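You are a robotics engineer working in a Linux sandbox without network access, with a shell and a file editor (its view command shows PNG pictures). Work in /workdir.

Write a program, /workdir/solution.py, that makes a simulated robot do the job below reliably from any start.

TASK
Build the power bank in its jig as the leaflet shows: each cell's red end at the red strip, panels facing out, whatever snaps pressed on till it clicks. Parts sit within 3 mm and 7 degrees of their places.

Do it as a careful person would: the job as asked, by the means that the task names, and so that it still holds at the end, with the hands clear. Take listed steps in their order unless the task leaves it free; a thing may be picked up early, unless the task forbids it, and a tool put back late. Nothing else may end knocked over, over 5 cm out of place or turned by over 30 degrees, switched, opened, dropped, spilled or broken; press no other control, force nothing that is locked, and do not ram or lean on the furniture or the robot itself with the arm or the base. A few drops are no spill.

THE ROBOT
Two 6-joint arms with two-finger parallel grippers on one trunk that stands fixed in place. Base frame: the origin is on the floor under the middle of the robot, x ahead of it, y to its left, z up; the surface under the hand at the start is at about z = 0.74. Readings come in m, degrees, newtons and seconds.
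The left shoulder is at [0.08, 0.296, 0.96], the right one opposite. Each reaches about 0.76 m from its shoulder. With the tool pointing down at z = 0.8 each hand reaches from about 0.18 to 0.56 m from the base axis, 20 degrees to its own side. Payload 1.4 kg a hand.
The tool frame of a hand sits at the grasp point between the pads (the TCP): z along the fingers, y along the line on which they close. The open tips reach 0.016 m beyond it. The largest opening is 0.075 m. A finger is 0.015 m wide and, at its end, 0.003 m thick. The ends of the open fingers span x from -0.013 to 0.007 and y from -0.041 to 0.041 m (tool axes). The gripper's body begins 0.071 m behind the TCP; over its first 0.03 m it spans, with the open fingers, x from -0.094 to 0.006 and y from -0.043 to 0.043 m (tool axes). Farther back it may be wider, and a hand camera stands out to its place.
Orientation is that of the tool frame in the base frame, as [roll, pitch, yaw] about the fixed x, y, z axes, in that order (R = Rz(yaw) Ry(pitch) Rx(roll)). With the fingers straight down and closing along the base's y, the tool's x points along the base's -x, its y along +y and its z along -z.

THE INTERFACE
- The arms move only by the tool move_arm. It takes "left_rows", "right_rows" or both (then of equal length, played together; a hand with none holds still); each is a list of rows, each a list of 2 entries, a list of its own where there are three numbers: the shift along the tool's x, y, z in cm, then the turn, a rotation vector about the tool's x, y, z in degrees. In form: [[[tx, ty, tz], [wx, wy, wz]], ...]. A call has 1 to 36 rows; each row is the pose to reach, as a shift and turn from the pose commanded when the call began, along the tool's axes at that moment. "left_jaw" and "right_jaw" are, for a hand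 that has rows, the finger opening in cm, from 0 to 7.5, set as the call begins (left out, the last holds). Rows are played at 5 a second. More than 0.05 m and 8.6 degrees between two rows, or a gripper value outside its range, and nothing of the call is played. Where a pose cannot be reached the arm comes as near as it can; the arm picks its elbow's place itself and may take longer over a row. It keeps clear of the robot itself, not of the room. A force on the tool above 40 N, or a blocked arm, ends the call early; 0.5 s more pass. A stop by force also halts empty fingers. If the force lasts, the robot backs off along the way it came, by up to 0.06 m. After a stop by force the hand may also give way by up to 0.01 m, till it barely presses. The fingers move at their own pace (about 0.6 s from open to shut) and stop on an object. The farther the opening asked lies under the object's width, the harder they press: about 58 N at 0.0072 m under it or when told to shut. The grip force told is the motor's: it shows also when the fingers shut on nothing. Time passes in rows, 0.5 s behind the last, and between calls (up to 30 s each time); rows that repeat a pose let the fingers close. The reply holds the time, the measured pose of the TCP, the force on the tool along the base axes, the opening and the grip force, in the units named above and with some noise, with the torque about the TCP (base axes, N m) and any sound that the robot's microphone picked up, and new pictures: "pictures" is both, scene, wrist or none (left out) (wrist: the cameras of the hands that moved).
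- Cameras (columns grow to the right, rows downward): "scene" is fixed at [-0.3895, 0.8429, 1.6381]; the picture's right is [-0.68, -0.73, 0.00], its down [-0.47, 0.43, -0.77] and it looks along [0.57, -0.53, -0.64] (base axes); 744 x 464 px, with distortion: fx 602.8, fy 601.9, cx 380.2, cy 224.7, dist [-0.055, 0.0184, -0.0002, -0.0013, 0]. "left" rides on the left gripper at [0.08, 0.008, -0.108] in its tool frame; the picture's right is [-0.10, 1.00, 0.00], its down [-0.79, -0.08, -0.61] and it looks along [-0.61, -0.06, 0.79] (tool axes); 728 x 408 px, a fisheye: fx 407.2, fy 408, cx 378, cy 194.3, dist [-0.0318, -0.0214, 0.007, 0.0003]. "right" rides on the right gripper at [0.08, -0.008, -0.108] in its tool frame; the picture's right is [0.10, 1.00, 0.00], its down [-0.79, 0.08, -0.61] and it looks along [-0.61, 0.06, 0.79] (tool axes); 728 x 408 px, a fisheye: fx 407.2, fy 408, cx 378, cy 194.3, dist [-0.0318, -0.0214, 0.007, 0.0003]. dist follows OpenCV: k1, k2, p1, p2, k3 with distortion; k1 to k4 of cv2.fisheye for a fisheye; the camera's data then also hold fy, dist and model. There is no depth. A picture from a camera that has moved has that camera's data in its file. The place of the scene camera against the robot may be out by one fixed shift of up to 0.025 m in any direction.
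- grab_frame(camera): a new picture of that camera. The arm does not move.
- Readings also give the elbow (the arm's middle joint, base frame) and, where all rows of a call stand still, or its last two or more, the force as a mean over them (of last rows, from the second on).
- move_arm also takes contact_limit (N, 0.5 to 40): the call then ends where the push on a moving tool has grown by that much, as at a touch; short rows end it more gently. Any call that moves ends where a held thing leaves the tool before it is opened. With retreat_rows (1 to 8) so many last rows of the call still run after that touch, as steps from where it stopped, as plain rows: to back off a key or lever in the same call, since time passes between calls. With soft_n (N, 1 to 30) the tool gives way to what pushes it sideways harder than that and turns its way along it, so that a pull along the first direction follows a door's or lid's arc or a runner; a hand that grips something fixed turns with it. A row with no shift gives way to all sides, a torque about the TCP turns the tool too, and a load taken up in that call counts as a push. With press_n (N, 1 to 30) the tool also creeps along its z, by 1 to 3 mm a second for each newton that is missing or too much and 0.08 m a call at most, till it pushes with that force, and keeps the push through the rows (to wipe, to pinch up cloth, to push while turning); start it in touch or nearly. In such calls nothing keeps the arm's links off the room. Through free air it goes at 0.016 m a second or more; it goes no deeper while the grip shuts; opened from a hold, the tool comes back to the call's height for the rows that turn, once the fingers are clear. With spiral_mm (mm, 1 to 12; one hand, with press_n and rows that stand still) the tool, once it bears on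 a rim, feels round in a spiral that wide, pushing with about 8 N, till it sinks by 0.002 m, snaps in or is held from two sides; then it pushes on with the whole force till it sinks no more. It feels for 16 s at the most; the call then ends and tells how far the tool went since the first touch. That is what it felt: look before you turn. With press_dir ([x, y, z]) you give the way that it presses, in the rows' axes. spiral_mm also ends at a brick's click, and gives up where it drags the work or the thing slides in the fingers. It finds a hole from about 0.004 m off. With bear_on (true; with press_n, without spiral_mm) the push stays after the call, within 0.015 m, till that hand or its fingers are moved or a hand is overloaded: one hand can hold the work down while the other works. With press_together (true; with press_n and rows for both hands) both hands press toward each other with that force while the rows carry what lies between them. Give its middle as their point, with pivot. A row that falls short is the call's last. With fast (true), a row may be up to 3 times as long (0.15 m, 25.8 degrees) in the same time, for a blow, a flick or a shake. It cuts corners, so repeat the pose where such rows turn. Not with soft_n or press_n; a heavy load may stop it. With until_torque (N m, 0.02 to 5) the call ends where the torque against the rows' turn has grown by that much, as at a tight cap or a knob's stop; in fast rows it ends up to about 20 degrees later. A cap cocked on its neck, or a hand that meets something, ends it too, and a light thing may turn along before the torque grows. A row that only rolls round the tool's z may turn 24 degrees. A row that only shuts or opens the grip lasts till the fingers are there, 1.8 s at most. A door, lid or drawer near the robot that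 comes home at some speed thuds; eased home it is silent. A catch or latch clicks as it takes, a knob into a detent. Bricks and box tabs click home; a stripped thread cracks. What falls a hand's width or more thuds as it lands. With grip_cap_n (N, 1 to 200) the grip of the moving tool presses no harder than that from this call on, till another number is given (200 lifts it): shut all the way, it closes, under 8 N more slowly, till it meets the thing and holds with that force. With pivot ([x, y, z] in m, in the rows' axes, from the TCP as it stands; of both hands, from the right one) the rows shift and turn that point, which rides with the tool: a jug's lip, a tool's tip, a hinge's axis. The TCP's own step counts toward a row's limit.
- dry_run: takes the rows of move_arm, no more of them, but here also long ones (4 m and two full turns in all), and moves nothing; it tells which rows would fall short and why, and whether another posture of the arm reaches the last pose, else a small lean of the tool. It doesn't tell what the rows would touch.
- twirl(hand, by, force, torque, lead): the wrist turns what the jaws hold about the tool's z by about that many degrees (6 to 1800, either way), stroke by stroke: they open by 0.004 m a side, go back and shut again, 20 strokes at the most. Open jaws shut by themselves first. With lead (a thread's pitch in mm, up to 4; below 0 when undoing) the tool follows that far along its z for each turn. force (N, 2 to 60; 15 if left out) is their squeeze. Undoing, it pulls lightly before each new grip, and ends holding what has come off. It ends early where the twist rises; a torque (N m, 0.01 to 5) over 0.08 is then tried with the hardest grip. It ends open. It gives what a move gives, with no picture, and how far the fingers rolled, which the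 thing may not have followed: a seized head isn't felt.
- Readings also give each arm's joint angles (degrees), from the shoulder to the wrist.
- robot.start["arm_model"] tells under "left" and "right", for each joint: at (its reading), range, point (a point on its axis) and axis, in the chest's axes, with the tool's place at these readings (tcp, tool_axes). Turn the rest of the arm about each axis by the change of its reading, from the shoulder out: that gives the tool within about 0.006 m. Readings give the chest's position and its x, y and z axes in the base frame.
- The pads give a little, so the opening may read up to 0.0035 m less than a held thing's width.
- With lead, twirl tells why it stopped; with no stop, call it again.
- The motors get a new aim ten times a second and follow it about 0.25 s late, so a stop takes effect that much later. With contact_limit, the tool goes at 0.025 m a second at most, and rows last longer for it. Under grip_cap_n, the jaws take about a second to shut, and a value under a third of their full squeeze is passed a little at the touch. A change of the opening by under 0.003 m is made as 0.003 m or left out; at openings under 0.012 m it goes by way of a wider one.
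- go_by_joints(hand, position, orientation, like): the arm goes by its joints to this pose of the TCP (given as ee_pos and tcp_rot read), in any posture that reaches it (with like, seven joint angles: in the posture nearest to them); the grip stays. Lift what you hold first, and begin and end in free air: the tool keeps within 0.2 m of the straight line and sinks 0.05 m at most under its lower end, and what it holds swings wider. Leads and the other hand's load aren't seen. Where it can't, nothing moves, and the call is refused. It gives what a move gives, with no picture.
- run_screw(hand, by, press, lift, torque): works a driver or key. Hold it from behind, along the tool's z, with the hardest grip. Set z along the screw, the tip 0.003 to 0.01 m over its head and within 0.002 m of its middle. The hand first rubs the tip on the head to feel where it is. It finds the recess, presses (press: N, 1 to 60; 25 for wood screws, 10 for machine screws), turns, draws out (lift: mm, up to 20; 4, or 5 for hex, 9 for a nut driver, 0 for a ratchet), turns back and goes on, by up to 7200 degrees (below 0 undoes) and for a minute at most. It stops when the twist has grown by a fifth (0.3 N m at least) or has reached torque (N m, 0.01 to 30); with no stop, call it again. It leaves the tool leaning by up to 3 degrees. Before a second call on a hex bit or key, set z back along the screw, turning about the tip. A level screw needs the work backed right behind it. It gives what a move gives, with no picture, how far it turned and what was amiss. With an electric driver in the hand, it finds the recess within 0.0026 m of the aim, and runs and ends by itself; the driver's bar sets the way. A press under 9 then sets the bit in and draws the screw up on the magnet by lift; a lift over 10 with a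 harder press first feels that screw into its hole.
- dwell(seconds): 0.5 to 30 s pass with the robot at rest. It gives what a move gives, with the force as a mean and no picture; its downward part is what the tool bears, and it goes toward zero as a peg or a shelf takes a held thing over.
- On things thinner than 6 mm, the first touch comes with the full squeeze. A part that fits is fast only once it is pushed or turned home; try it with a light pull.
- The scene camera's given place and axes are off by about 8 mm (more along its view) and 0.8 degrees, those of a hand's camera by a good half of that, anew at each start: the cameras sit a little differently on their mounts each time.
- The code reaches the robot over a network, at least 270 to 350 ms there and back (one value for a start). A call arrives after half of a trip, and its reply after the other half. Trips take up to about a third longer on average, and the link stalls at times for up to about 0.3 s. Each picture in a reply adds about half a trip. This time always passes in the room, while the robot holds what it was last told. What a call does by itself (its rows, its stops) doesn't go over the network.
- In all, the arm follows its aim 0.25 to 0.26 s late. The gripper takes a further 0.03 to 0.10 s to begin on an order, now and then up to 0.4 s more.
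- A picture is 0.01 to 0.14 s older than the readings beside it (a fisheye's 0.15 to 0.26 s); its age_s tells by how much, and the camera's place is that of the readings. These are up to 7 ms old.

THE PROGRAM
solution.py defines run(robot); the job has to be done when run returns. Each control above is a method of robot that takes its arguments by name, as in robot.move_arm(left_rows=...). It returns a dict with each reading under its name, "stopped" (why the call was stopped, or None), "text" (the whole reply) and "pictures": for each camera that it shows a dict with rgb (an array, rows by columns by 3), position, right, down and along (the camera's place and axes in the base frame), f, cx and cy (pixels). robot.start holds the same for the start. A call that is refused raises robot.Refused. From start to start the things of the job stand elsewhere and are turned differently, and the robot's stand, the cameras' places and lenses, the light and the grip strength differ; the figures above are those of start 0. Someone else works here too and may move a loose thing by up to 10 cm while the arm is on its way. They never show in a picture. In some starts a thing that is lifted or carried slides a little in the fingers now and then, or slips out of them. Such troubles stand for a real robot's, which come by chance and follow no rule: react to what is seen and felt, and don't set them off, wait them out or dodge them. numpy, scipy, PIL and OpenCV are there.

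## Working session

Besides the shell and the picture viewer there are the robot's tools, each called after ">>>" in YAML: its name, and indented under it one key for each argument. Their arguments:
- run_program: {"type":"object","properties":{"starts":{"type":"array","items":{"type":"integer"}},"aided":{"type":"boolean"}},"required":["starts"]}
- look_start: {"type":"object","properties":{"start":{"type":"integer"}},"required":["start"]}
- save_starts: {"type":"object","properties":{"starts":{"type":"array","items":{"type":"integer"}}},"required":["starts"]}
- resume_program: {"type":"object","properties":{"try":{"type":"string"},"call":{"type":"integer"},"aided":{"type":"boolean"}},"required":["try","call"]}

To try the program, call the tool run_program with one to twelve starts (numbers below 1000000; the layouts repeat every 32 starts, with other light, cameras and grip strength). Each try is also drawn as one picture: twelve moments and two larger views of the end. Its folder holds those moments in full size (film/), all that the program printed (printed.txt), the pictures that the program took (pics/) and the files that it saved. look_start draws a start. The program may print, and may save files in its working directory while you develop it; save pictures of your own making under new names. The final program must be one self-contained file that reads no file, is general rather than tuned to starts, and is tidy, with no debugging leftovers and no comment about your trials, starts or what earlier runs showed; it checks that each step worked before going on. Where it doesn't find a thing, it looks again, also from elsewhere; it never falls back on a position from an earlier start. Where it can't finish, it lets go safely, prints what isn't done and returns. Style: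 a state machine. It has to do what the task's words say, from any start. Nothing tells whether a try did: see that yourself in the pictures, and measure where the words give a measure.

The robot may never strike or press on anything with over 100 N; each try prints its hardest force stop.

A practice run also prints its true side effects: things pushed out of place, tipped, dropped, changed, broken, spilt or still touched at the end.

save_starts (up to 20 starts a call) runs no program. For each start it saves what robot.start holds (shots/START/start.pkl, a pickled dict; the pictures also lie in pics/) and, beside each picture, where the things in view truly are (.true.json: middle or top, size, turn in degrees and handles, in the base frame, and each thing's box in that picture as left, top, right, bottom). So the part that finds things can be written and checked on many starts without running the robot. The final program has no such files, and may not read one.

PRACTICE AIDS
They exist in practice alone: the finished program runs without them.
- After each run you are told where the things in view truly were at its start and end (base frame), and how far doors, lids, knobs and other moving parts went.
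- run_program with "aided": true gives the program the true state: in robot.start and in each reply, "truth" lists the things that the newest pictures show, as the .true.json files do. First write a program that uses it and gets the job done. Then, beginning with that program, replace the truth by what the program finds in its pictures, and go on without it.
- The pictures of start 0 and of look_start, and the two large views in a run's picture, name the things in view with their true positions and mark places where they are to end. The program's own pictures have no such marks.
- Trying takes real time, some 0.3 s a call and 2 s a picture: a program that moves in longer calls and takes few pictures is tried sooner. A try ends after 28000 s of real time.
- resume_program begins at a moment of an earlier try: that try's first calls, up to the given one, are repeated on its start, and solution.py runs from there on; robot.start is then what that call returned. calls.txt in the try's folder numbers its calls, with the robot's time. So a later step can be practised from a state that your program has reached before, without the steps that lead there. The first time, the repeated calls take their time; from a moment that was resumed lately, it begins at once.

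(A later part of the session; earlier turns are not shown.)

```bash
cd /workdir && ls && wc -l src/*.py && cat src/m_job.py
```

```text
aims.py
bak
build.py
cover.py
crops.py
dev.py
ed.py
ex
fh2.py
finger.pkl
fitfinger.py
fithousing.py
fitparts.py
fittray.py
fric.py
fric2.py
hviews.pkl
hviews2.pkl
kcal.py
kin0.py
mont.py
off.py
ortho.py
pics
plot.py
runs
shots
show.py
solution.py
src
src_020
src_021
start0
t.py
t2.py
tail.py
tfind.py
tplan.out
tplan.py
tr.py
trace.py
treach.py
tri.py
tsnap.py
tt.py
tt.sh
v
vis0.py
    98 src/a_geom.py
   319 src/b_vision.py
    71 src/c_hand.py
   124 src/d_models.py
    59 src/e_kinematics.py
   179 src/f_arm.py
   186 src/g_parts.py
   149 src/h_find.py
   285 src/i_scene.py
   254 src/j_plan.py
   178 src/k_rig.py
   492 src/m_job.py
  2394 total


# ---------------------------------------------------------------- the job

# Where each hand looks from: x, distance from the middle line, z, turn outward, lean, opening.
LOOKOUTS = [(0.27, 0.39, 0.97, 24, -5, WIDE), (0.24, 0.26, 0.95, -10, -20, 0.045), (0.36, 0.18, 0.97, -10, -3, 0),
            (0.44, 0.18, 0.93, -3, 25, 0), (0.40, 0.50, 0.95, -20, 8, 0)]
SEARCH_GRID = [np.array([x, y, TABLE_Z]) for x in (0.27, 0.44, 0.61) for y in np.arange(-0.54, 0.64, 0.195)]
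MOST_SETBACKS = 10          # in any one step
HOPS = 6                    # between two looks at the seat
IN_PADS = np.array([1, 0, 1, 0, 1, 0])      # the motions that flat pads leave to a part
GRASP_DOUBT = spread([1.8, 0.2, 1.3], [0.3, 1.5, 0.25])
SLIDE_DOUBT = spread([5, 0.2, 5], [0.3, 10, 0.25])


def lookout(arm, x, y, z, yaw, pitch):
    return pose(pointing(yaw * arm.side, pitch), (x, y * arm.side, z))


def parking(arm):
    return lookout(arm, 0.22, 0.52, 0.97, 35, 0)


def hover(T, height):
    """A pose from which the hand comes straight down on T, or along its fingers where it leans sideways."""
    return shift(*unit(Z - T[2, 1] * T[:3, 1]) * height) @ T


@dataclass(eq=False)
class Step:
    """The building in of one part."""

    kind: Kind
    seat: np.ndarray
    part: Body = None           # once it has been let go in the seat
    done: bool = False          # whether it has been seen in place or, if it snaps, heard to click
    doubt: float = 1.0          # how likely it is to need a press
    taps: int = 0
    setbacks: float = 0.0


class Job:
    """The state machine: each state is a method that gives the next one."""

    def __init__(self, robot):
        self.rig, self.kinds = Rig(robot), kinds_in_order()
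        self.scene = Scene(self.rig.arms)
        self.steps = [Step(kind, seat) for kind in self.kinds.values() for seat in kind.seats]
        self.step = self.steps[0]
        self.active = self.part = self.carry = self.last_seen = None
        self.frame = self.goal = self.taken = self.hunch = None
        self.rounds, self.snaps, self.pops, self.glances = 0, 0, 0, []

    def run(self, state):
        while state:
            try:
                state = state()
            except Halted:
                state = self.setback(self.recover)

    # ------------------------------------------------------------ helpers

    @property
    def kind(self):
        return self.step.kind

    @property
    def arm(self):
        return self.carry.arm

    @property
    def floor(self):
        """The height above which the hands may move freely."""
        held = [arm.holding for arm in self.rig.arms]
        tops = [apply(body.pose, body.shape.corners)[:, 2].max() for body in self.scene.bodies() if body not in held]
        return max(tops + [TABLE_Z + 45 * MM]) + 15 * MM

    @property
    def clicked(self):
        """Whether something has snapped since the part was taken or touched."""
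        return self.rig.snaps > self.snaps

    @property
    def unsnapped(self):
        """How many of the placed parts still have to snap."""
        return sum(bool(step.part and step.kind.guides.snap) for step in self.steps) - self.rig.snaps

    @property
    def pressable(self):
        """The steps with a placed part that snaps and is not under the lid."""
        lid = [step.kind.name for step in self.steps].index("lid")
        return [step for step in self.steps[lid if self.steps[lid].part else 0:] if step.part and step.kind.guides.snap]

    def setback(self, state, weight=1.0):
        """Goes on with that state, unless too much has gone wrong in this step."""
        self.step.setbacks += weight
        if self.step.setbacks <= MOST_SETBACKS:
            return state
        return self.give_up if self.step.setbacks <= MOST_SETBACKS + 3 else self.report

    def planner(self, part):
        return Planner(self.scene, part, self.step.seat)

    def shun(self):
        """Makes the present grasp less likely to be chosen again."""
        self.part.shunned.append((self.arm, self.carry.index))

    def lose(self):
        """Forgets a part that is not where it was thought to be."""
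        self.last_seen = self.part.place
        self.scene.parts.remove(self.part)
        self.part = None
        return self.setback(self.search)

    def travel(self, arm, T, jaw=None, look=False, margin=0.0):
        """Takes one hand to T, over all things, while the other keeps out of its way."""
        if self.active not in (None, arm):
            self.park()
        self.active, arm.bias, arm.jaw = arm, np.zeros(3), jaw or arm.opening
        T = shift(*off_plate(hand_points(T, arm.jaw))) @ T
        if arm.adrift:
            self.rig.play(arm, self.rig.line(arm, arm.pose_at(self.rig.raised(arm, arm.aim, self.floor)), 0.01))
            with suppress(Halted):
                self.rig.jump(arm, arm.aim)
        path = self.rig.route(arm, T, self.floor + margin)
        return self.rig.play(arm, path + path[-1:] * 2, jaw, look)

    def park(self):
        if self.active:
            self.travel(self.active, parking(self.active), margin=0.03)
        self.active = None

    def look_at(self, point, distance=0.11):
        """A picture of that point, if a hand can get there."""
        arm, T = vantage(self.scene, self.rig.arms, point, distance)
        with suppress(Halted):
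            if arm:
                view = self.travel(arm, T, WIDE, True)
                self.scene.sight_fixtures(view)
                return view

    def housing_in(self, view):
        """The housing's pose as a picture shows it, or else as it is known."""
        frame = self.scene.sight(view, self.scene.housing)
        return self.scene.housing.pose if frame is None else frame

    def gripping(self, arm):
        """Whether the fingers are as far apart as the grasp should keep them."""
        width, askew = self.kind.grasps.widths[self.carry.index], 10 * MM * abs(self.carry.pick[2, 1])
        return -2.2 * MM - 0.05 * width < arm.opening - width < 0.2 * MM + 0.05 * width + askew

    def gauge(self, view):
        """Finds how the part sits in the fingers. Since things behind it may mislead, a change has to suit
        the picture before as well; and since the hand shades the part, no shading is expected."""
        arm, shape, flat = view.arm, self.part.shape, np.zeros(3)
        self.part.pose = arm.held
        present, taken = inv(arm.grasp @ arm.mount), inv(self.taken @ arm.mount)
        others = self.scene.around(view, self.part)
        self.glances = self.glances[-1:] + [(view, others)]
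        near = fit_shape(view, shape, taken, carried(GRASP_DOUBT, self.taken), flat, others)
        choices = [(present, 1.1), (between(present, near.T, 2)[0], 1.07), (near.T, 1.0)]
        if near.score < 0.5 and len(self.glances) > 1:
            slid = fit_shape(view, shape, taken, carried(SLIDE_DOUBT, self.taken), flat, others).T
            if shape.distance(apply(inv(arm.mount @ slid), PAD_POINTS)).min() < 0:
                choices.append((slid, 0.6))
        best = np.argmax([trust * sum(0.05 + support(picture, shape, T, flat, behind) for picture, behind in self.glances)
                          for T, trust in choices])
        arm.grasp = inv(arm.mount @ choices[best][0])
        if best == 3:
            self.taken = self.taken @ from_twist(to_twist(inv(self.taken) @ arm.grasp) * IN_PADS)
        self.part.pose = arm.held

    def measure(self, view):
        """Fits the held part and the housing to one picture; gives whether the housing showed."""
        scene = self.scene
        self.gauge(view)
        frame = scene.sight(view, scene.housing)
        if frame is not None:
            self.frame = frame
        return frame is not None

    def tool_at(self, offset=(0, 0, 0, 0)):
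        """The tool's pose that holds the part in its seat, moved by an offset (x, y, z, turn) in the housing's axes."""
        seat = shift(*self.goal[:3, 3] + offset[:3]) @ turn(Z, offset[3]) @ pose(self.goal[:3, :3])
        return self.frame @ seat @ self.arm.grasp

    def touch_down(self, offset):
        """Lowers the held part lightly at an offset. Gives by how much its foot has landed off the seat
        (x, y, z, turn) in the housing's axes, and the heights of its two ends."""
        arm, kind = self.arm, self.kind
        self.rig.hop(arm, self.tool_at(offset), kind.guides.entry + 7 * MM, self.hunch.ledge.min() - 12 * MM)
        held = inv(self.frame) @ arm.held
        points = kind.shape.bounds[0] * Z + np.vstack([0 * Z, kind.ends * kind.guides.probe.any()]) @ self.goal[:3, :3]
        misses = apply(held, points) - apply(self.goal, points)
        arm.bias = arm.bias + 0.33 * self.frame[:3, :3] @ ((offset[:3] - misses[0]) * [1, 1, 0])
        return np.r_[misses[0], wrap(heading(held) - heading(self.goal))], misses[1:, 2]

    def let_go(self):
        """Opens the fingers as far as there is room, and lifts them clear."""
        rig, arm = self.rig, self.active
        rig.relax(arm)
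        shut = arm.opening
        jaws = shut + np.array([12, 9, 6.5, 4.8, 3.6]) * MM
        room = clearance(hand_points(np.tile(arm.pose, (len(jaws), 1, 1)), jaws), self.scene.bodies(arm.holding))
        jaw = jaws[(room >= min(room[-1] - 0.1 * MM, 1.5 * MM)).argmax()]
        for extra in 0, 3 * MM:
            rig.grip(arm, jaw + extra)
            if arm.opening > shut + 2 * MM:
                break
        arm.holding = None
        rig.play(arm, rig.line(arm, hover(arm.pose, 22 * MM), 5 * MM))

    def note_released(self, T):
        self.part.pose, self.part.cov = T, spread(2, 4)
        self.part.pin(self.arm, self.arm.q)

    def in_seat(self, view):
        """Whether a picture shows the placed part in its seat; None if it does not show the part."""
        part = self.part
        seat = self.housing_in(view) @ part.seat
        part.pose, part.cov = seat, spread([1.5, 1.5, 3], 3)
        if self.scene.examine(view, part)[0] > FAIR:
            off, ray = to_twist(inv(seat) @ part.pose), unit(apply(inv(part.pose), view.camera[:3, 3]))
            off[:3] -= ray * np.clip(ray @ off[:3], -2.5 * MM, 2.5 * MM)
            off[3:] -= 0 if part.kind.axle is None else part.kind.axle * (part.kind.axle @ off[3:])
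            return norm(off[:3]) < 2.2 * MM and norm(off[3:]) < 5 * DEG

    # ------------------------------------------------------------ states

    def overview(self):
        """Both hands look over the table; their cameras are gauged on the fingers, and all things are found."""
        rig, scene, views = self.rig, self.scene, []
        for arm in sorted(rig.arms, key=lambda arm: -abs(arm.pose[1, 3])):
            rig.jump(arm, arm.joints_for(parking(arm)))
        for arm in rig.arms:
            own = []
            for *spot, jaw in LOOKOUTS:
                path = rig.line(arm, shift(x=-0.01 * self.step.setbacks) @ lookout(arm, *spot), 0.035)
                own.append(rig.play(arm, path + path[-1:] * 2, jaw, True))
                own[-1].hidden[:] = 0
            rig.play(arm, rig.line(arm, parking(arm), 0.035))
            arm.mount = find_mount(arm.hand, [(view, view.opening) for view in own[:2]])[0]
            arm.wood = wood_colour([view.mask_fingers() for view in own])
            views += own
        scene.find_housing(views)
        if not scene.housing:
            return self.setback(self.overview)
        scene.find_leaflet(views)
        scene.take_stock(views, self.kinds)
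        return self.choose

    def choose(self):
        """Takes up the leaflet's next step; before a new kind of part, all that snaps has to have clicked."""
        waiting, pressable = [step for step in self.steps if not step.part], self.pressable
        if self.rig.pops > self.pops:
            self.pops, near = self.rig.pops, (self.scene.housing.pose @ self.step.seat)[:3, 3]
            for step in pressable:
                step.doubt = max(step.doubt, 0.9 * np.exp(-max(step.part.distance(near), 0) / 0.04))
        if pressable and not (waiting and pressable[-1].kind is waiting[0].kind):
            if self.unsnapped > 0 or any(step.doubt == 1 for step in pressable):
                self.step = max(pressable, key=lambda step: step.doubt)
                return self.tap
            for step in pressable:
                step.done, step.doubt = True, 0.01
                self.scene.merge(step.part)
        if not waiting:
            return self.finish
        self.step = waiting[0]
        return self.plan

    def plan(self):
        """Picks the part, the hand and the grasp."""
        planners, arms = [self.planner(part) for part in self.scene.loose(self.kind)], self.rig.arms
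        if not planners:
            return self.setback(self.search)
        carries = [planner.direct(planner.part.pose, arms) for planner in planners]
        if cheapest(carries).cost > DETOUR + 1:
            carries = [planner.plan(planner.part.pose, arms) for planner in planners]
        self.carry = cheapest(carries)
        self.part = planners[carries.index(self.carry)].part
        return self.inspect if np.isfinite(self.carry.cost) else self.lose()

    def search(self):
        """Looks for a part of the next kind: where one was last seen, round that place, then all over the table."""
        scene, views = self.scene, []
        centre = scene.housing.place if self.last_seen is None else np.r_[self.last_seen[:2], TABLE_Z]
        near = [centre + 0.07 * way for way in (0 * X, -X, Y, X, -Y)] if self.last_seen is not None else []
        known = len(scene.loose(self.kind))
        for point in near + sorted(SEARCH_GRID, key=lambda point: norm(point - centre)):
            view = self.look_at(point, 0.12 + 0.01 * (self.step.setbacks % 3))
            if view:
                views = views[-2:] + [view]
                scene.find(views, self.kind)
            if len(scene.loose(self.kind)) > known:
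                scene.ground(scene.parts[-1])
                break
        return self.plan

    def inspect(self):
        """Looks at the part from just above, and plans the grasp anew on what it sees."""
        part, scene = self.part, self.scene
        for _ in range(3):
            arm, planned = self.arm, self.carry.pick
            view = self.travel(arm, hover(planned, 35 * MM + 0.25 * part.kind.size.max()), WIDE, True)
            scene.sight_fixtures(view)
            if not scene.reexamine(view, part):
                view = self.look_at(part.place)
                if not (view and scene.reexamine(view, part)):
                    return self.lose()
            for other in scene.parts:
                if other is not part and other.seat is None and other.distance(part.place) < 0.05:
                    scene.examine(view, other, 2)
            planner = self.planner(part)
            carry = planner.plan(part.pose, [arm])
            if carry.cost > self.carry.cost + 2:
                carry = planner.plan(part.pose, self.rig.arms)
            if not np.isfinite(carry.cost):
                return self.setback(self.plan)
            self.carry, moved = carry, to_twist(inv(planned) @ carry.pick)
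            if carry.arm is arm and norm(moved[:3]) < 0.025 and norm(moved[3:]) < 22 * DEG:
                break
        return self.take

    def take(self):
        """Comes down over the part, shuts the fingers, makes sure that they hold it, and lifts it."""
        rig, arm, part, carry = self.rig, self.arm, self.part, self.carry
        self.travel(arm, hover(carry.pick, 26 * MM), carry.opening)
        rig.settle(arm, hover(carry.pick, 14 * MM), PAD, 1 * MM, 2.5 * MM, 3, 4 * MM)
        rig.settle(arm, carry.pick, PAD, 0.8 * MM, 0.8 * MM, 5)
        miss = to_twist(inv(carry.pick) @ arm.pose)
        rig.grip(arm, 0)
        if not self.gripping(arm):
            rig.grip(arm, carry.opening)
            rig.play(arm, rig.line(arm, hover(arm.pose, 24 * MM), 5 * MM))
            self.shun()
            return self.setback(self.plan)
        arm.holding, part.anchor = part, None
        arm.grasp = self.taken = part.kind.grasps.poses[carry.index] @ from_twist(miss * IN_PADS)
        self.frame, self.goal = self.scene.housing.pose, inv(self.scene.housing.pose) @ carry.goal
        self.rounds, self.snaps, self.glances = 0, rig.snaps, []
        path = rig.line(arm, hover(arm.pose, 24 * MM), 4 * MM) + rig.line(arm, hover(arm.pose, 45 * MM))[-1:] * 3
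        self.gauge(rig.play(arm, path, look=True))
        return self.bring if carry.final else self.put_down

    def put_down(self):
        """Lays the part on the table, to take it another way."""
        arm = self.arm
        tool = self.carry.goal @ arm.grasp
        self.travel(arm, shift(z=14 * MM) @ tool)
        self.rig.hop(arm, tool, 11 * MM, -7 * MM)
        self.note_released(arm.held)
        self.let_go()
        return self.setback(self.plan, 0.5)

    def put_aside(self):
        """Gives up a grasp with which the part would not go in."""
        goal = self.planner(self.part).aside(self.arm) if self.kind.stands else None
        if goal is None:
            return self.bring if self.carry.final else self.put_down
        self.shun()
        self.carry.goal, self.carry.final = goal, False
        return self.put_down

    def bring(self):
        """Holds the part over its seat, and sees both in one picture."""
        arm, entry = self.arm, self.kind.guides.entry
        seen = self.measure(self.travel(arm, self.tool_at((0, 0, entry + 14 * MM, 0)), look=True))
        if arm.empty:
            return self.setback(self.recover)
        if not seen:
            asides = np.array([self.tool_at((x, y, entry + 30 * MM, 0)) for x, y in ((0, -0.075), (0.04, -0.075), (0, 0.06))])
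            asides = asides[np.isfinite(reach_costs(arm, asides))]
            if any(self.measure(self.travel(arm, aside, look=True)) for aside in asides) or len(asides):
                self.travel(arm, self.tool_at((0, 0, entry + 14 * MM, 0)))
        ray = unit(apply(inv(self.frame), (arm.pose @ arm.mount)[:3, 3]) - self.goal[:3, 3])
        self.hunch = Hunch(self.kind, ray, (0.5 if seen else 1.0) * min(1 + 0.4 * self.rounds, 3) * MM)
        grasp = arm.grasp
        self.rig.settle(arm, self.tool_at((0, 0, entry + 6 * MM, 0)), inv(grasp)[:3, 3], 0.8 * MM, 2.5 * MM, 3)
        self.measure(self.rig.look(arm))
        return self.insert if np.abs(apply(inv(grasp) @ arm.grasp, PAD) - PAD).max() < 3 * MM else self.setback(self.bring)

    def insert(self):
        """Feels for the ledge, then sets the part down lightly where its seat most likely is, till it goes in."""
        hunch, guides = self.hunch, self.kind.guides
        if guides.probe.any():
            hunch.probed(self.touch_down(np.r_[guides.probe, 0, 0])[1])
        for _ in range(HOPS):
            if self.clicked:
                break
            landing, heights = self.touch_down(hunch.best())
            if hunch.landed(landing, heights):
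                gap = (heights - hunch.ledge).mean() + guides.ledge - guides.home
                if guides.snap == "held":
                    self.rig.press(self.arm, apply(inv(self.arm.grasp), self.kind.shape.bounds[0] * Z), self.snaps)
                elif gap > 2 * MM:
                    self.rig.play(self.arm, self.rig.line(self.arm, shift(z=-5 * MM) @ self.arm.pose_at(self.arm.aim), 3 * MM))
                return self.release
        self.rounds += 1
        return self.release if self.clicked else self.setback(self.bring if self.rounds % 5 else self.put_aside, 0.5)

    def release(self):
        """Lets the part go in its seat."""
        step, part = self.step, self.part
        self.note_released(self.frame @ self.goal)
        step.part, step.doubt, step.taps, part.seat, self.last_seen = part, 1.0, 0, self.goal, None
        self.let_go()
        if not self.kind.guides.snap:
            return self.check
        if self.clicked:
            step.done, step.doubt = True, 0.2
        return self.choose

    def tap(self):
        """Presses a placed part home with the shut fingertips."""
        rig, step, known = self.rig, self.step, self.scene.housing.pose
        top = apply(known @ step.seat, step.kind.shape.bounds[1] * Z)
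        arm, T, tip = fingertips_on(rig.arms, top, self.scene.bodies(step.part), self.active, step.taps)
        self.part, self.snaps, step.taps, step.doubt = step.part, rig.snaps, step.taps + 1, step.doubt / 2
        T = self.housing_in(self.travel(arm, shift(z=20 * MM) @ T, 0, True)) @ inv(known) @ T
        rig.settle(arm, shift(z=7 * MM) @ T, tip, 0.8 * MM, 2.5 * MM, 3, 5 * MM)
        rig.hop(arm, T, 4 * MM, -7 * MM)
        rig.press(arm, tip, self.snaps)
        rig.play(arm, rig.line(arm, shift(z=20 * MM) @ T, 8 * MM))
        if self.clicked or self.unsnapped <= 0:
            step.done, step.doubt = True, 0.01
            return self.choose
        return self.setback(self.choose if step.done else self.check)

    def check(self):
        """Looks whether the part lies in its seat; if it does not, or will not click, it is taken out again."""
        step, part, arm = self.step, self.part, self.active
        seated = self.in_seat(self.travel(arm, hover(arm.pose, 28 * MM), WIDE, True))
        if not seated:
            view = self.look_at(part.place, 0.08)
            seated = self.in_seat(view) if view else seated
        if not self.kind.guides.snap:
            step.done = bool(seated)
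        elif seated and step.taps < 2:
            return self.choose
        elif seated is not None and not np.isfinite(self.planner(part).plan(part.pose, self.rig.arms).cost):
            return self.choose
        if step.done:
            return self.choose
        step.part = part.seat = None
        return self.setback(self.plan)

    def recover(self):
        """Sorts things out after a move that ended early."""
        arm, step = self.active, self.step
        if not self.scene.housing:
            return self.overview
        if not (arm and arm.holding):
            if step.part:
                return self.choose if step.done or self.kind.guides.snap else self.check
            if self.part and self.carry.arm:
                self.shun()
            return self.plan
        if step.part or self.clicked:
            return self.release
        self.part.pose = arm.held
        self.rig.play(arm, [arm.aim] * 4)
        if arm.empty:
            arm.holding = None
            return self.lose()
        self.rounds += 1
        return self.put_aside if self.rounds > 1 else self.bring if self.carry.final else self.put_down

    def give_up(self):
        """Lays down what the hand holds, and takes the hands away."""
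        arm = self.active
        if arm and arm.holding:
            goal = None if self.step.part or self.clicked else self.planner(self.part).aside(arm)
            if goal is not None:
                self.travel(arm, shift(z=14 * MM) @ goal @ arm.grasp)
                self.rig.hop(arm, goal @ arm.grasp, 11 * MM, -7 * MM)
            self.let_go()
        return self.finish

    def finish(self):
        self.park()
        return self.report

    def report(self):
        left = [step.kind.name for step in self.steps if not step.done]
        if self.unsnapped > 0:
            left.append(f"{self.unsnapped} placed but not snapped")
        print("Not done: " + ", ".join(left) if left else "The power bank is built.")


def run(robot):
    job = Job(robot)
    job.run(job.overview)
```

```bash
cd /workdir && cat src/k_rig.py src/g_parts.py
```

```text
# ---------------------------------------------------------------- moving the arms

PRESSES = (20, 27, 33)      # newtons, one after the other till the click


class Halted(Exception):
    """A move ended early."""


def between(A, B, count):
    """Poses along the straight way from A to B, ending with B."""
    turning = rotvec(A[:3, :3].T @ B[:3, :3])
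    return [pose(A[:3, :3] @ rot(turning * s), A[:3, 3] + s * (B[:3, 3] - A[:3, 3])) for s in np.arange(1, count + 1) / count]


def strides(A, B, step):
    """How many rows the way from A to B takes."""
    twist = to_twist(inv(A) @ B)
    return int(max(norm(twist[:3]) / step, norm(twist[3:]) / (7 * DEG))) + 1


class Rig:
    """The robot's controls, in terms of paths of joint angles. It counts the snaps heard, less those that popped open."""

    def __init__(self, robot):
        self.robot, self.arms = robot, [Arm(hand, robot.start) for hand in SIDE]
        self.snaps = self.pops = 0

    def call(self, control, **arguments):
        try:
            reply = getattr(self.robot, control)(**arguments)
        except self.robot.Refused as reason:
            raise Halted(reason) from None
        for arm in self.arms:
            arm.read(reply)
        heard = str(reply.get("heard"))
        self.snaps += heard.count("click") + heard.count("snap") - heard.count("pop")
        self.pops += heard.count("pop")
        return reply

    def jump(self, arm, q):
        """Goes by the joints; afterwards the commanded pose is known exactly."""
        T = arm.base @ chain(q)[0]
        angles = Rotation.from_matrix(T[:3, :3]).as_euler("xyz", degrees=True)
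        self.call("go_by_joints", hand=arm.hand, position=T[:3, 3].tolist(), orientation=angles.tolist(),
                  like=(np.insert(q, 2, 0) / DEG).tolist())
        arm.aim, arm.adrift = q, False

    def play(self, arm, path, jaw=None, look=False):
        """Moves through the joint angles of a path; with look, gives the hand's picture at its end."""
        steps = [arm.aim]
        for q in np.clip(path, JOINT_LOW, JOINT_HIGH):
            count = max(strides(chain(steps[-1])[0], chain(q)[0], 0.04), int(np.abs(q - steps[-1]).max() / (10 * DEG)) + 1)
            steps += list(np.linspace(steps[-1], q, count + 1)[1:])
        options = {} if jaw is None else {arm.hand + "_jaw": 100 * min(max(jaw, 0.0), WIDE)}
        for first in range(1, len(steps), 36):
            origin, part = inv(chain(arm.aim)[0]), steps[first:first + 36]
            twists = [to_twist(origin @ chain(q)[0]) for q in part]
            options[arm.hand + "_rows"] = [[(t[:3] * 100).tolist(), (t[3:] / DEG).tolist()] for t in twists]
            reply = self.call("move_arm", pictures="wrist" if look and first + 36 >= len(steps) else "none", **options)
            options, arm.aim = {}, part[-1]
            if reply["stopped"] or any("out of reach" in key for key in reply):
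                arm.aim, arm.adrift = arm.q, True
                raise Halted(reply["stopped"] or "a pose is out of reach")
        return View(arm, reply["pictures"][arm.hand]).mask_fingers() if look else None

    def look(self, arm):
        return self.play(arm, [arm.aim], look=True)

    def grip(self, arm, jaw):
        self.play(arm, [arm.aim], jaw)

    def relax(self, arm):
        """Takes all strain out of the arm, so that it stays where it is when it lets go."""
        self.play(arm, [arm.q])

    def line(self, arm, T, step=0.02):
        """The path straight from the commanded pose to T."""
        start = arm.pose_at(arm.aim)
        return [arm.joints_for(A) for A in between(start, T, strides(start, T, step))]

    def raised(self, arm, q, floor):
        """Joint angles at which the hand and what it holds are clear of the floor and of the robot."""
        T = arm.pose_at(q)
        points = hand_points(T, max(arm.opening, arm.jaw))
        lowest = points[:, 2].min()
        if arm.holding:
            lowest = min(lowest, apply(T @ inv(arm.grasp), arm.holding.shape.corners)[:, 2].min())
        lift = max(floor - lowest, 0) * Z
        lift += off_plate(points + lift)
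        return arm.joints_for(shift(*lift) @ T).clip(JOINT_LOW, JOINT_HIGH) if lift.any() else q

    def route(self, arm, T, floor):
        """The path that rises clear of the floor, crosses over by the joints and comes down to T."""
        end = arm.joints_for(T)
        up, over = self.raised(arm, arm.aim, floor), self.raised(arm, end, floor)
        across = np.linspace(up, over, strides(chain(up)[0], chain(over)[0], 0.03) + 1)[1:]
        down = between(arm.pose_at(over), T, strides(arm.pose_at(over), T, 0.015))
        return (self.line(arm, arm.pose_at(up)) + [self.raised(arm, q, floor) for q in across] +
                [arm.joints_for(A) for A in down])

    def settle(self, arm, T, point, across, upright, tries, step=3 * MM):
        """Goes straight to T, then makes up for friction till a point of the tool is within the given distances."""
        path = self.line(arm, shift(*arm.bias) @ T, step)
        for _ in range(tries):
            self.play(arm, path)
            miss = apply(T, point) - apply(arm.pose, point)
            arm.bias = (arm.bias + 0.8 * miss).clip(-8 * MM, 8 * MM)
            if (np.abs(miss) < [across, across, upright]).all():
                break
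            path = [arm.joints_for(shift(*arm.bias) @ T)]
        return miss

    def hop(self, arm, T, top, bottom):
        """Lifts the command to a height over T, moves it across, and lowers it gently to another height."""
        start, T = arm.pose_at(arm.aim), shift(*arm.bias[:2]) @ T
        lift = T[2, 3] + top - start[2, 3]
        poses = [shift(z=lift * s) @ start for s in (0.6, 1, 1)] if lift > 5 * MM else []
        poses += [shift(z=z) @ T for z in np.linspace(top, bottom, int((top - bottom) / (3 * MM)) + 2)]
        self.play(arm, [arm.joints_for(A) for A in poses])

    def press(self, arm, point, snaps):
        """Presses down with a point of the tool, harder each time, till there are more snaps than that."""
        rest, point = arm.q, apply(arm.pose, point)
        with suppress(Halted):
            for force in PRESSES:
                if self.snaps <= snaps:
                    strain = arm.torques(rest, -force * Z, point) / STIFFNESS
                    self.play(arm, [rest + s * strain for s in (0.25, 0.45, 0.6, 0.75, 0.88, 1, 1, 1, 0.7, 0.4, 0.2, 0.1)])


class Hunch:
    """Where a seat may truly lie against where it was seen (x, y, z, turn), from how the part's two ends have landed."""

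    def __init__(self, kind, ray, blur):
        self.ends, self.guides, self.rng = kind.ends[:, :2], kind.guides, np.random.default_rng(0)
        draws = self.rng.normal(size=(5000, 5)) * self.rng.choice([1, 2.2], (5000, 1), p=[0.7, 0.3])
        self.offsets = draws[:, :4] * [blur, blur, 0.9 * MM, 1.2 * blur / kind.size.max()]
        self.offsets += draws[:, 4:] * np.r_[ray * 1.3 * MM, 0]
        self.weights, self.ledge = np.full(len(draws), 1 / len(draws)), np.full(2, kind.guides.ledge)

    def misses(self, landings):
        """For each landing, each offset and each end of the part, by how much the end is off its guide."""
        miss = (landings[..., None, :] - self.offsets)[..., None, :]
        return miss[..., :2] + miss[..., 3:] * self.ends[:, ::-1] * [-1, 1]

    def fits(self, landings, softness):
        """The chances that the ends go in; in a slot, an end only minds the stop on its own side."""
        miss = self.misses(landings)
        room = self.guides.play - np.abs(miss) * ~(self.guides.slot & (miss * self.ends < 0))
        return (0.5 + 0.5 * np.tanh(room / (2 * softness))).prod(-1)

    def best(self):
        trials = np.vstack([self.rng.choice(self.offsets, 60, p=self.weights), self.weights @ self.offsets])
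        return trials[(self.fits(trials, 0.3 * MM).prod(-1) @ self.weights).argmax()] * [1, 1, 0, 1]

    def weigh(self, likelihood):
        self.weights = self.weights * likelihood / (self.weights @ likelihood)

    def probed(self, heights):
        """Learns from the heights of the ends on the ledge; an error in height mostly lies along the line of sight."""
        error = heights.mean() - self.guides.ledge
        self.weigh(0.001 + np.exp(-0.5 * ((error - self.offsets[:, 2]) / (0.5 * MM)) ** 2))
        self.ledge = heights - max(error - 2 * MM, 0)

    def landed(self, landing, heights):
        """Learns from a landing; gives whether the part is in its guides."""
        guides = self.guides
        if not guides.sink:
            return (np.abs(landing[:2]) < guides.play).all()
        fits, sunk = self.fits(landing, 0.15 * MM), self.ledge - heights > guides.sink
        self.weigh(np.where(sunk, fits + 0.1, 1.2 - fits).prod(-1) ** 0.75)
        if guides.probe.any() and guides.entry > guides.ledge + 2 * MM:
            beyond = (self.misses(landing) @ unit(guides.probe)).min(-1) < -guides.play.min()
            self.weigh(np.where(beyond == ((heights - self.ledge).max() > 1.3 * MM), 1, 0.3))
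        return sunk.all()


# ---------------------------------------------------------------- the parts, their seats and the ways to hold them

PAD_OUTLINE = np.array([(6.8, 16), (-5, 16), (-17, 2), (-26, -11)]) * MM
PAD = 11 * MM * Z
PAD_POINTS = np.array([(x, 0, z) for x in (-5, 0, 5) for z in (2, 9, 15)]) * MM
HALF_TURN = turn(Z, np.pi)
EITHER_WAY = (np.eye(4), HALF_TURN)


class Grasps:
    """Poses of the tool in a part's frame, each with the width that it grips and a cost."""

    def __init__(self):
        self.poses, self.widths, self.costs = np.zeros((0, 4, 4)), np.zeros(0), np.zeros(0)

    def add(self, T, width, cost):
        self.poses, self.widths = np.vstack([self.poses, [T]]), np.r_[self.widths, width * MM]
        self.costs = np.r_[self.costs, cost]

    def from_above(self, across, width, spots, down=-Z):
        """Grasps that close along `across`, at several leans. A spot (x, y, z, cost) is where the fingertips reach."""
        for y in (across, -across):
            for pitch in range(-35, 36, 7):
                R = np.column_stack([np.cross(y, down), y, down]) @ rot(-Y * pitch * DEG)
                corners = PAD_OUTLINE[:, :1] * R[:, 0] + PAD_OUTLINE[:, 1:] * R[:, 2]
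                pad = R @ PAD
                pad += down * ((corners @ down).max() - pad @ down)
                for *spot, cost in spots:
                    self.add(pose(R, np.array(spot) * MM - pad), width, cost + (pitch / 30) ** 2)
        return self

    def all_round(self, width, depths):
        """Grasps that close along y and come from any side. A depth (mm, cost) is how far the tips pass the middle."""
        for side in np.eye(4), HALF_TURN:
            for angle in np.arange(0, 360, 7.5) * DEG:
                for depth, cost in depths:
                    self.add(turn(Y, angle) @ side @ shift(-MM, 0, depth * MM - TIP), width, cost + np.sin(2 * angle) ** 2 / 2)
        return self


@dataclass
class Guides:
    """How a part goes into its seat; heights are over the seat, all in millimetres."""

    entry: float                # where it meets the highest rim
    ledge: float                # where it hangs when it misses
    sink: float                 # how far under the ledge it counts as in
    home: float                 # where it is let go
    play: tuple                 # along x and y
    probe: tuple = (0, 0)       # an offset at which it surely hangs on the ledge
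    slot: bool = False          # whether it goes between stops, rather than over pins
    snap: str = ""              # "held" or "tapped": whether it is first pressed on before or after it is let go

    def __post_init__(self):
        for name in "entry", "ledge", "sink", "home", "play", "probe":
            setattr(self, name, np.array(getattr(self, name)) * MM)


@dataclass(eq=False)
class Kind:
    """What the parts of one kind have in common."""

    name: str
    shape: Shape
    hues: list                  # the colours to look for
    grasps: Grasps
    seats: list                 # in the housing (mm)
    guides: Guides
    rests: tuple = (np.eye(4),)  # the turns in which it may lie; the first is upright
    twins: tuple = (np.eye(4),)  # the turns that leave it as it was
    flips: tuple = ()           # the turns that leave its outline as it was, but not its marks
    axle: np.ndarray = None     # about which it is round
    roll: int = 25              # how far the hand may lean sideways when it takes the part
    play: float = 14 * MM       # how much wider than the part the fingers best open
    levels: float = 10 * DEG    # up to which tilt it is taken to lie flat
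    stands: bool = True         # whether it can be put down upright on the table

    def __post_init__(self):
        self.seats = [shift(*np.array(seat) * MM) for seat in self.seats]
        self.size = self.shape.bounds[1] - self.shape.bounds[0]
        self.area = 0.25 * self.size.min() * self.size.max()
        self.ends = np.outer(BOTH, self.size / 2 * (X if self.size[0] >= self.size[1] else Y))

    def half_height(self, T):
        return -(self.shape.points @ T[2, :3]).min()

    def stances(self, T):
        """The poses that look like T and suit the grasps: a round part may be spun about its axle."""
        if self.axle is None:
            return [T]
        spins = T @ np.array([turn(self.axle, angle) for angle in np.arange(0, 360, 3) * DEG])
        if abs(T[2, :3] @ self.axle) > 0.9:
            return spins[:60:6]
        return [spins[(spins[:, 2, :3] @ np.roll(self.axle, 1)).argmax()]]


def quarter_turns(axis, quarters=(1, 2, 3)):
    return [np.eye(4)] + [turn(axis, q * np.pi / 2) for q in quarters]


def strip_kind(name, colour, hue, side):
    grasps = Grasps().from_above(Y, 3.3, [(x, 0, 0.6, (x / 45) ** 2) for x in np.arange(-55, 56, 11)])
    guides = Guides(11, 8.6, 3.2, 3, (0.7, 0.55), (0, -5 * side), slot=True)
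    return Kind(name, strip_shape(colour), [hue], grasps, [(BAY, 34.8 * side, 17.6)], guides,
                quarter_turns(X, [1]), EITHER_WAY, roll=40, stands=False)


def panel_kind(name, shape, hue, end):
    grasps = Grasps().from_above(X, 3.6, [(0, y, 1.5, (y / 15) ** 2) for y in np.arange(-14, 15, 7)])
    guides = Guides(10.8, 10.7, 4, 2, (0.8, 0.7), (3.6 * end, 0), slot=True)
    return Kind(name, shape, [hue], grasps, [(103.4 * end, 0, 21.1)], guides,
                quarter_turns(Y, [1, 3]), flips=[HALF_TURN], roll=40, stands=False)


def cell_kind():
    grasps = Grasps().from_above(X, 18, [(0, y, -4, (y / 20) ** 2) for y in np.arange(-18, 19, 6)])
    grasps.from_above(Y, 65, [(0, 0, -4, 1.5)])
    guides = Guides(17.3, 14.5, 4.5, 4.5, (2, 0.9), snap="tapped")
    return Kind("cell", cell_shape(), ["green"], grasps, [(x, 0, 18) for x in BAYS], guides, flips=[HALF_TURN], axle=Y, levels=0)


def board_kind():
    grasps = Grasps().from_above(Y, 33.4, [(x, 0, -1.6, ((x - 9) / 6) ** 2) for x in (7, 9, 11)])
    grasps.from_above(Y, 48, [(x, 0, -6, 1.5 + (x / 10) ** 2) for x in (-6, 0, 6)])
    return Kind("circuit board", board_shape(), ["green"], grasps, [(80, 0, 18)], Guides(4.3, 4.3, 2.5, 0, (0.9, 0.9), (4, 0)),
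                quarter_turns(Y, [2]), flips=[HALF_TURN], play=9 * MM)


def display_kind():
    grasps = Grasps().all_round(27, [(3.5, 0), (1, 0.4)])
    grasps.from_above(X, 14, [(0, y, -3, 0.3 + (y / 8) ** 2) for y in (-5, 0, 5)])
    return Kind("display", display_shape(), ["blue", "pale"], grasps, [(71, 0, 24.3)],
                Guides(0, 0, 0, 0, (0.8, 0.8), snap="held"), quarter_turns(Y, [1, 3, 2]), EITHER_WAY, quarter_turns(Y, [1, 3, 2])[1:])


def bar_kind():
    spots = [(x, 0, z, (x / 40) ** 2 + cost) for x in np.arange(-60, 61, 10) for z, cost in ((-2.8, 0), (-1.7, 0.3))]
    return Kind("bar", bar_shape(), ["yellow"], Grasps().from_above(Y, 12, spots), [(BAY, 16 * s, 30.2) for s in BOTH],
                Guides(3.8, 3.8, 1.3, 1.5, (0.75, 0.75), (0, 3.8), snap="tapped"), twins=EITHER_WAY, roll=40)


def lid_kind():
    grasps = Grasps().from_above(Y, 14.5, [(x, 0, 6.3, (x / 22) ** 2) for x in np.arange(-30, 31, 10)])
    return Kind("lid", lid_shape(), ["blue"], grasps, [(0, 0, LID_SEAT)], Guides(13.5, 5, 1.5, 1.5, (1.3, 1.3), snap="held"),
                flips=[HALF_TURN], roll=55)


def button_kind():
    grasps = Grasps().all_round(14.7, [(2.5, 0), (0.5, 0.4), (-1.5, 1)])
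    guides = Guides(5.4, 5.4, 1.8, 1.5, (0.7, 0.7), (4.5, 0), snap="tapped")
    return Kind("button", button_shape(), ["red"], grasps, [(-78.2, 0, 43.1)], guides,
                quarter_turns(Y, [3]), [turn(Z, angle * DEG) for angle in range(0, 360, 20)], axle=Z)


def kinds_in_order():
    """The kinds of parts by name, in the order of the leaflet."""
    kinds = [strip_kind("red strip", RED, "red", 1), strip_kind("black strip", BLACK, "black", -1), cell_kind(), board_kind(),
             display_kind(), panel_kind("lamp panel", lamp_panel_shape(), "pale", -1),
             panel_kind("port panel", port_panel_shape(), "orange", 1), bar_kind(), lid_kind(), button_kind()]
    return {kind.name: kind for kind in kinds}


class Body:
    """A thing in the room; a part also has its kind and, once built in, its seat."""

    def __init__(self, shape, T, kind=None, cov=None):
        self.shape, self.pose, self.kind, self.cov = shape, T, kind, cov
        self.seat, self.anchor, self.shunned = None, None, []

    def pin(self, arm, q):
        """Notes from where the pose was taken, so that it follows what is learnt about that arm."""
        self.anchor = arm, q, inv(arm.pose_at(q)) @ self.pose

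    def constrain(self, rows, wanted, doubt):
        """Moves the pose in its likeliest way so that rows @ (small motion) comes to what is wanted."""
        gain = self.cov @ rows.T @ np.linalg.inv(rows @ self.cov @ rows.T + doubt ** 2 * np.eye(len(rows)))
        self.pose, self.cov = self.pose @ from_twist(gain @ wanted), self.cov - gain @ rows @ self.cov

    @property
    def place(self):
        return self.pose[:3, 3]

    def distance(self, points):
        return self.shape.distance(apply(inv(self.pose), points))
```

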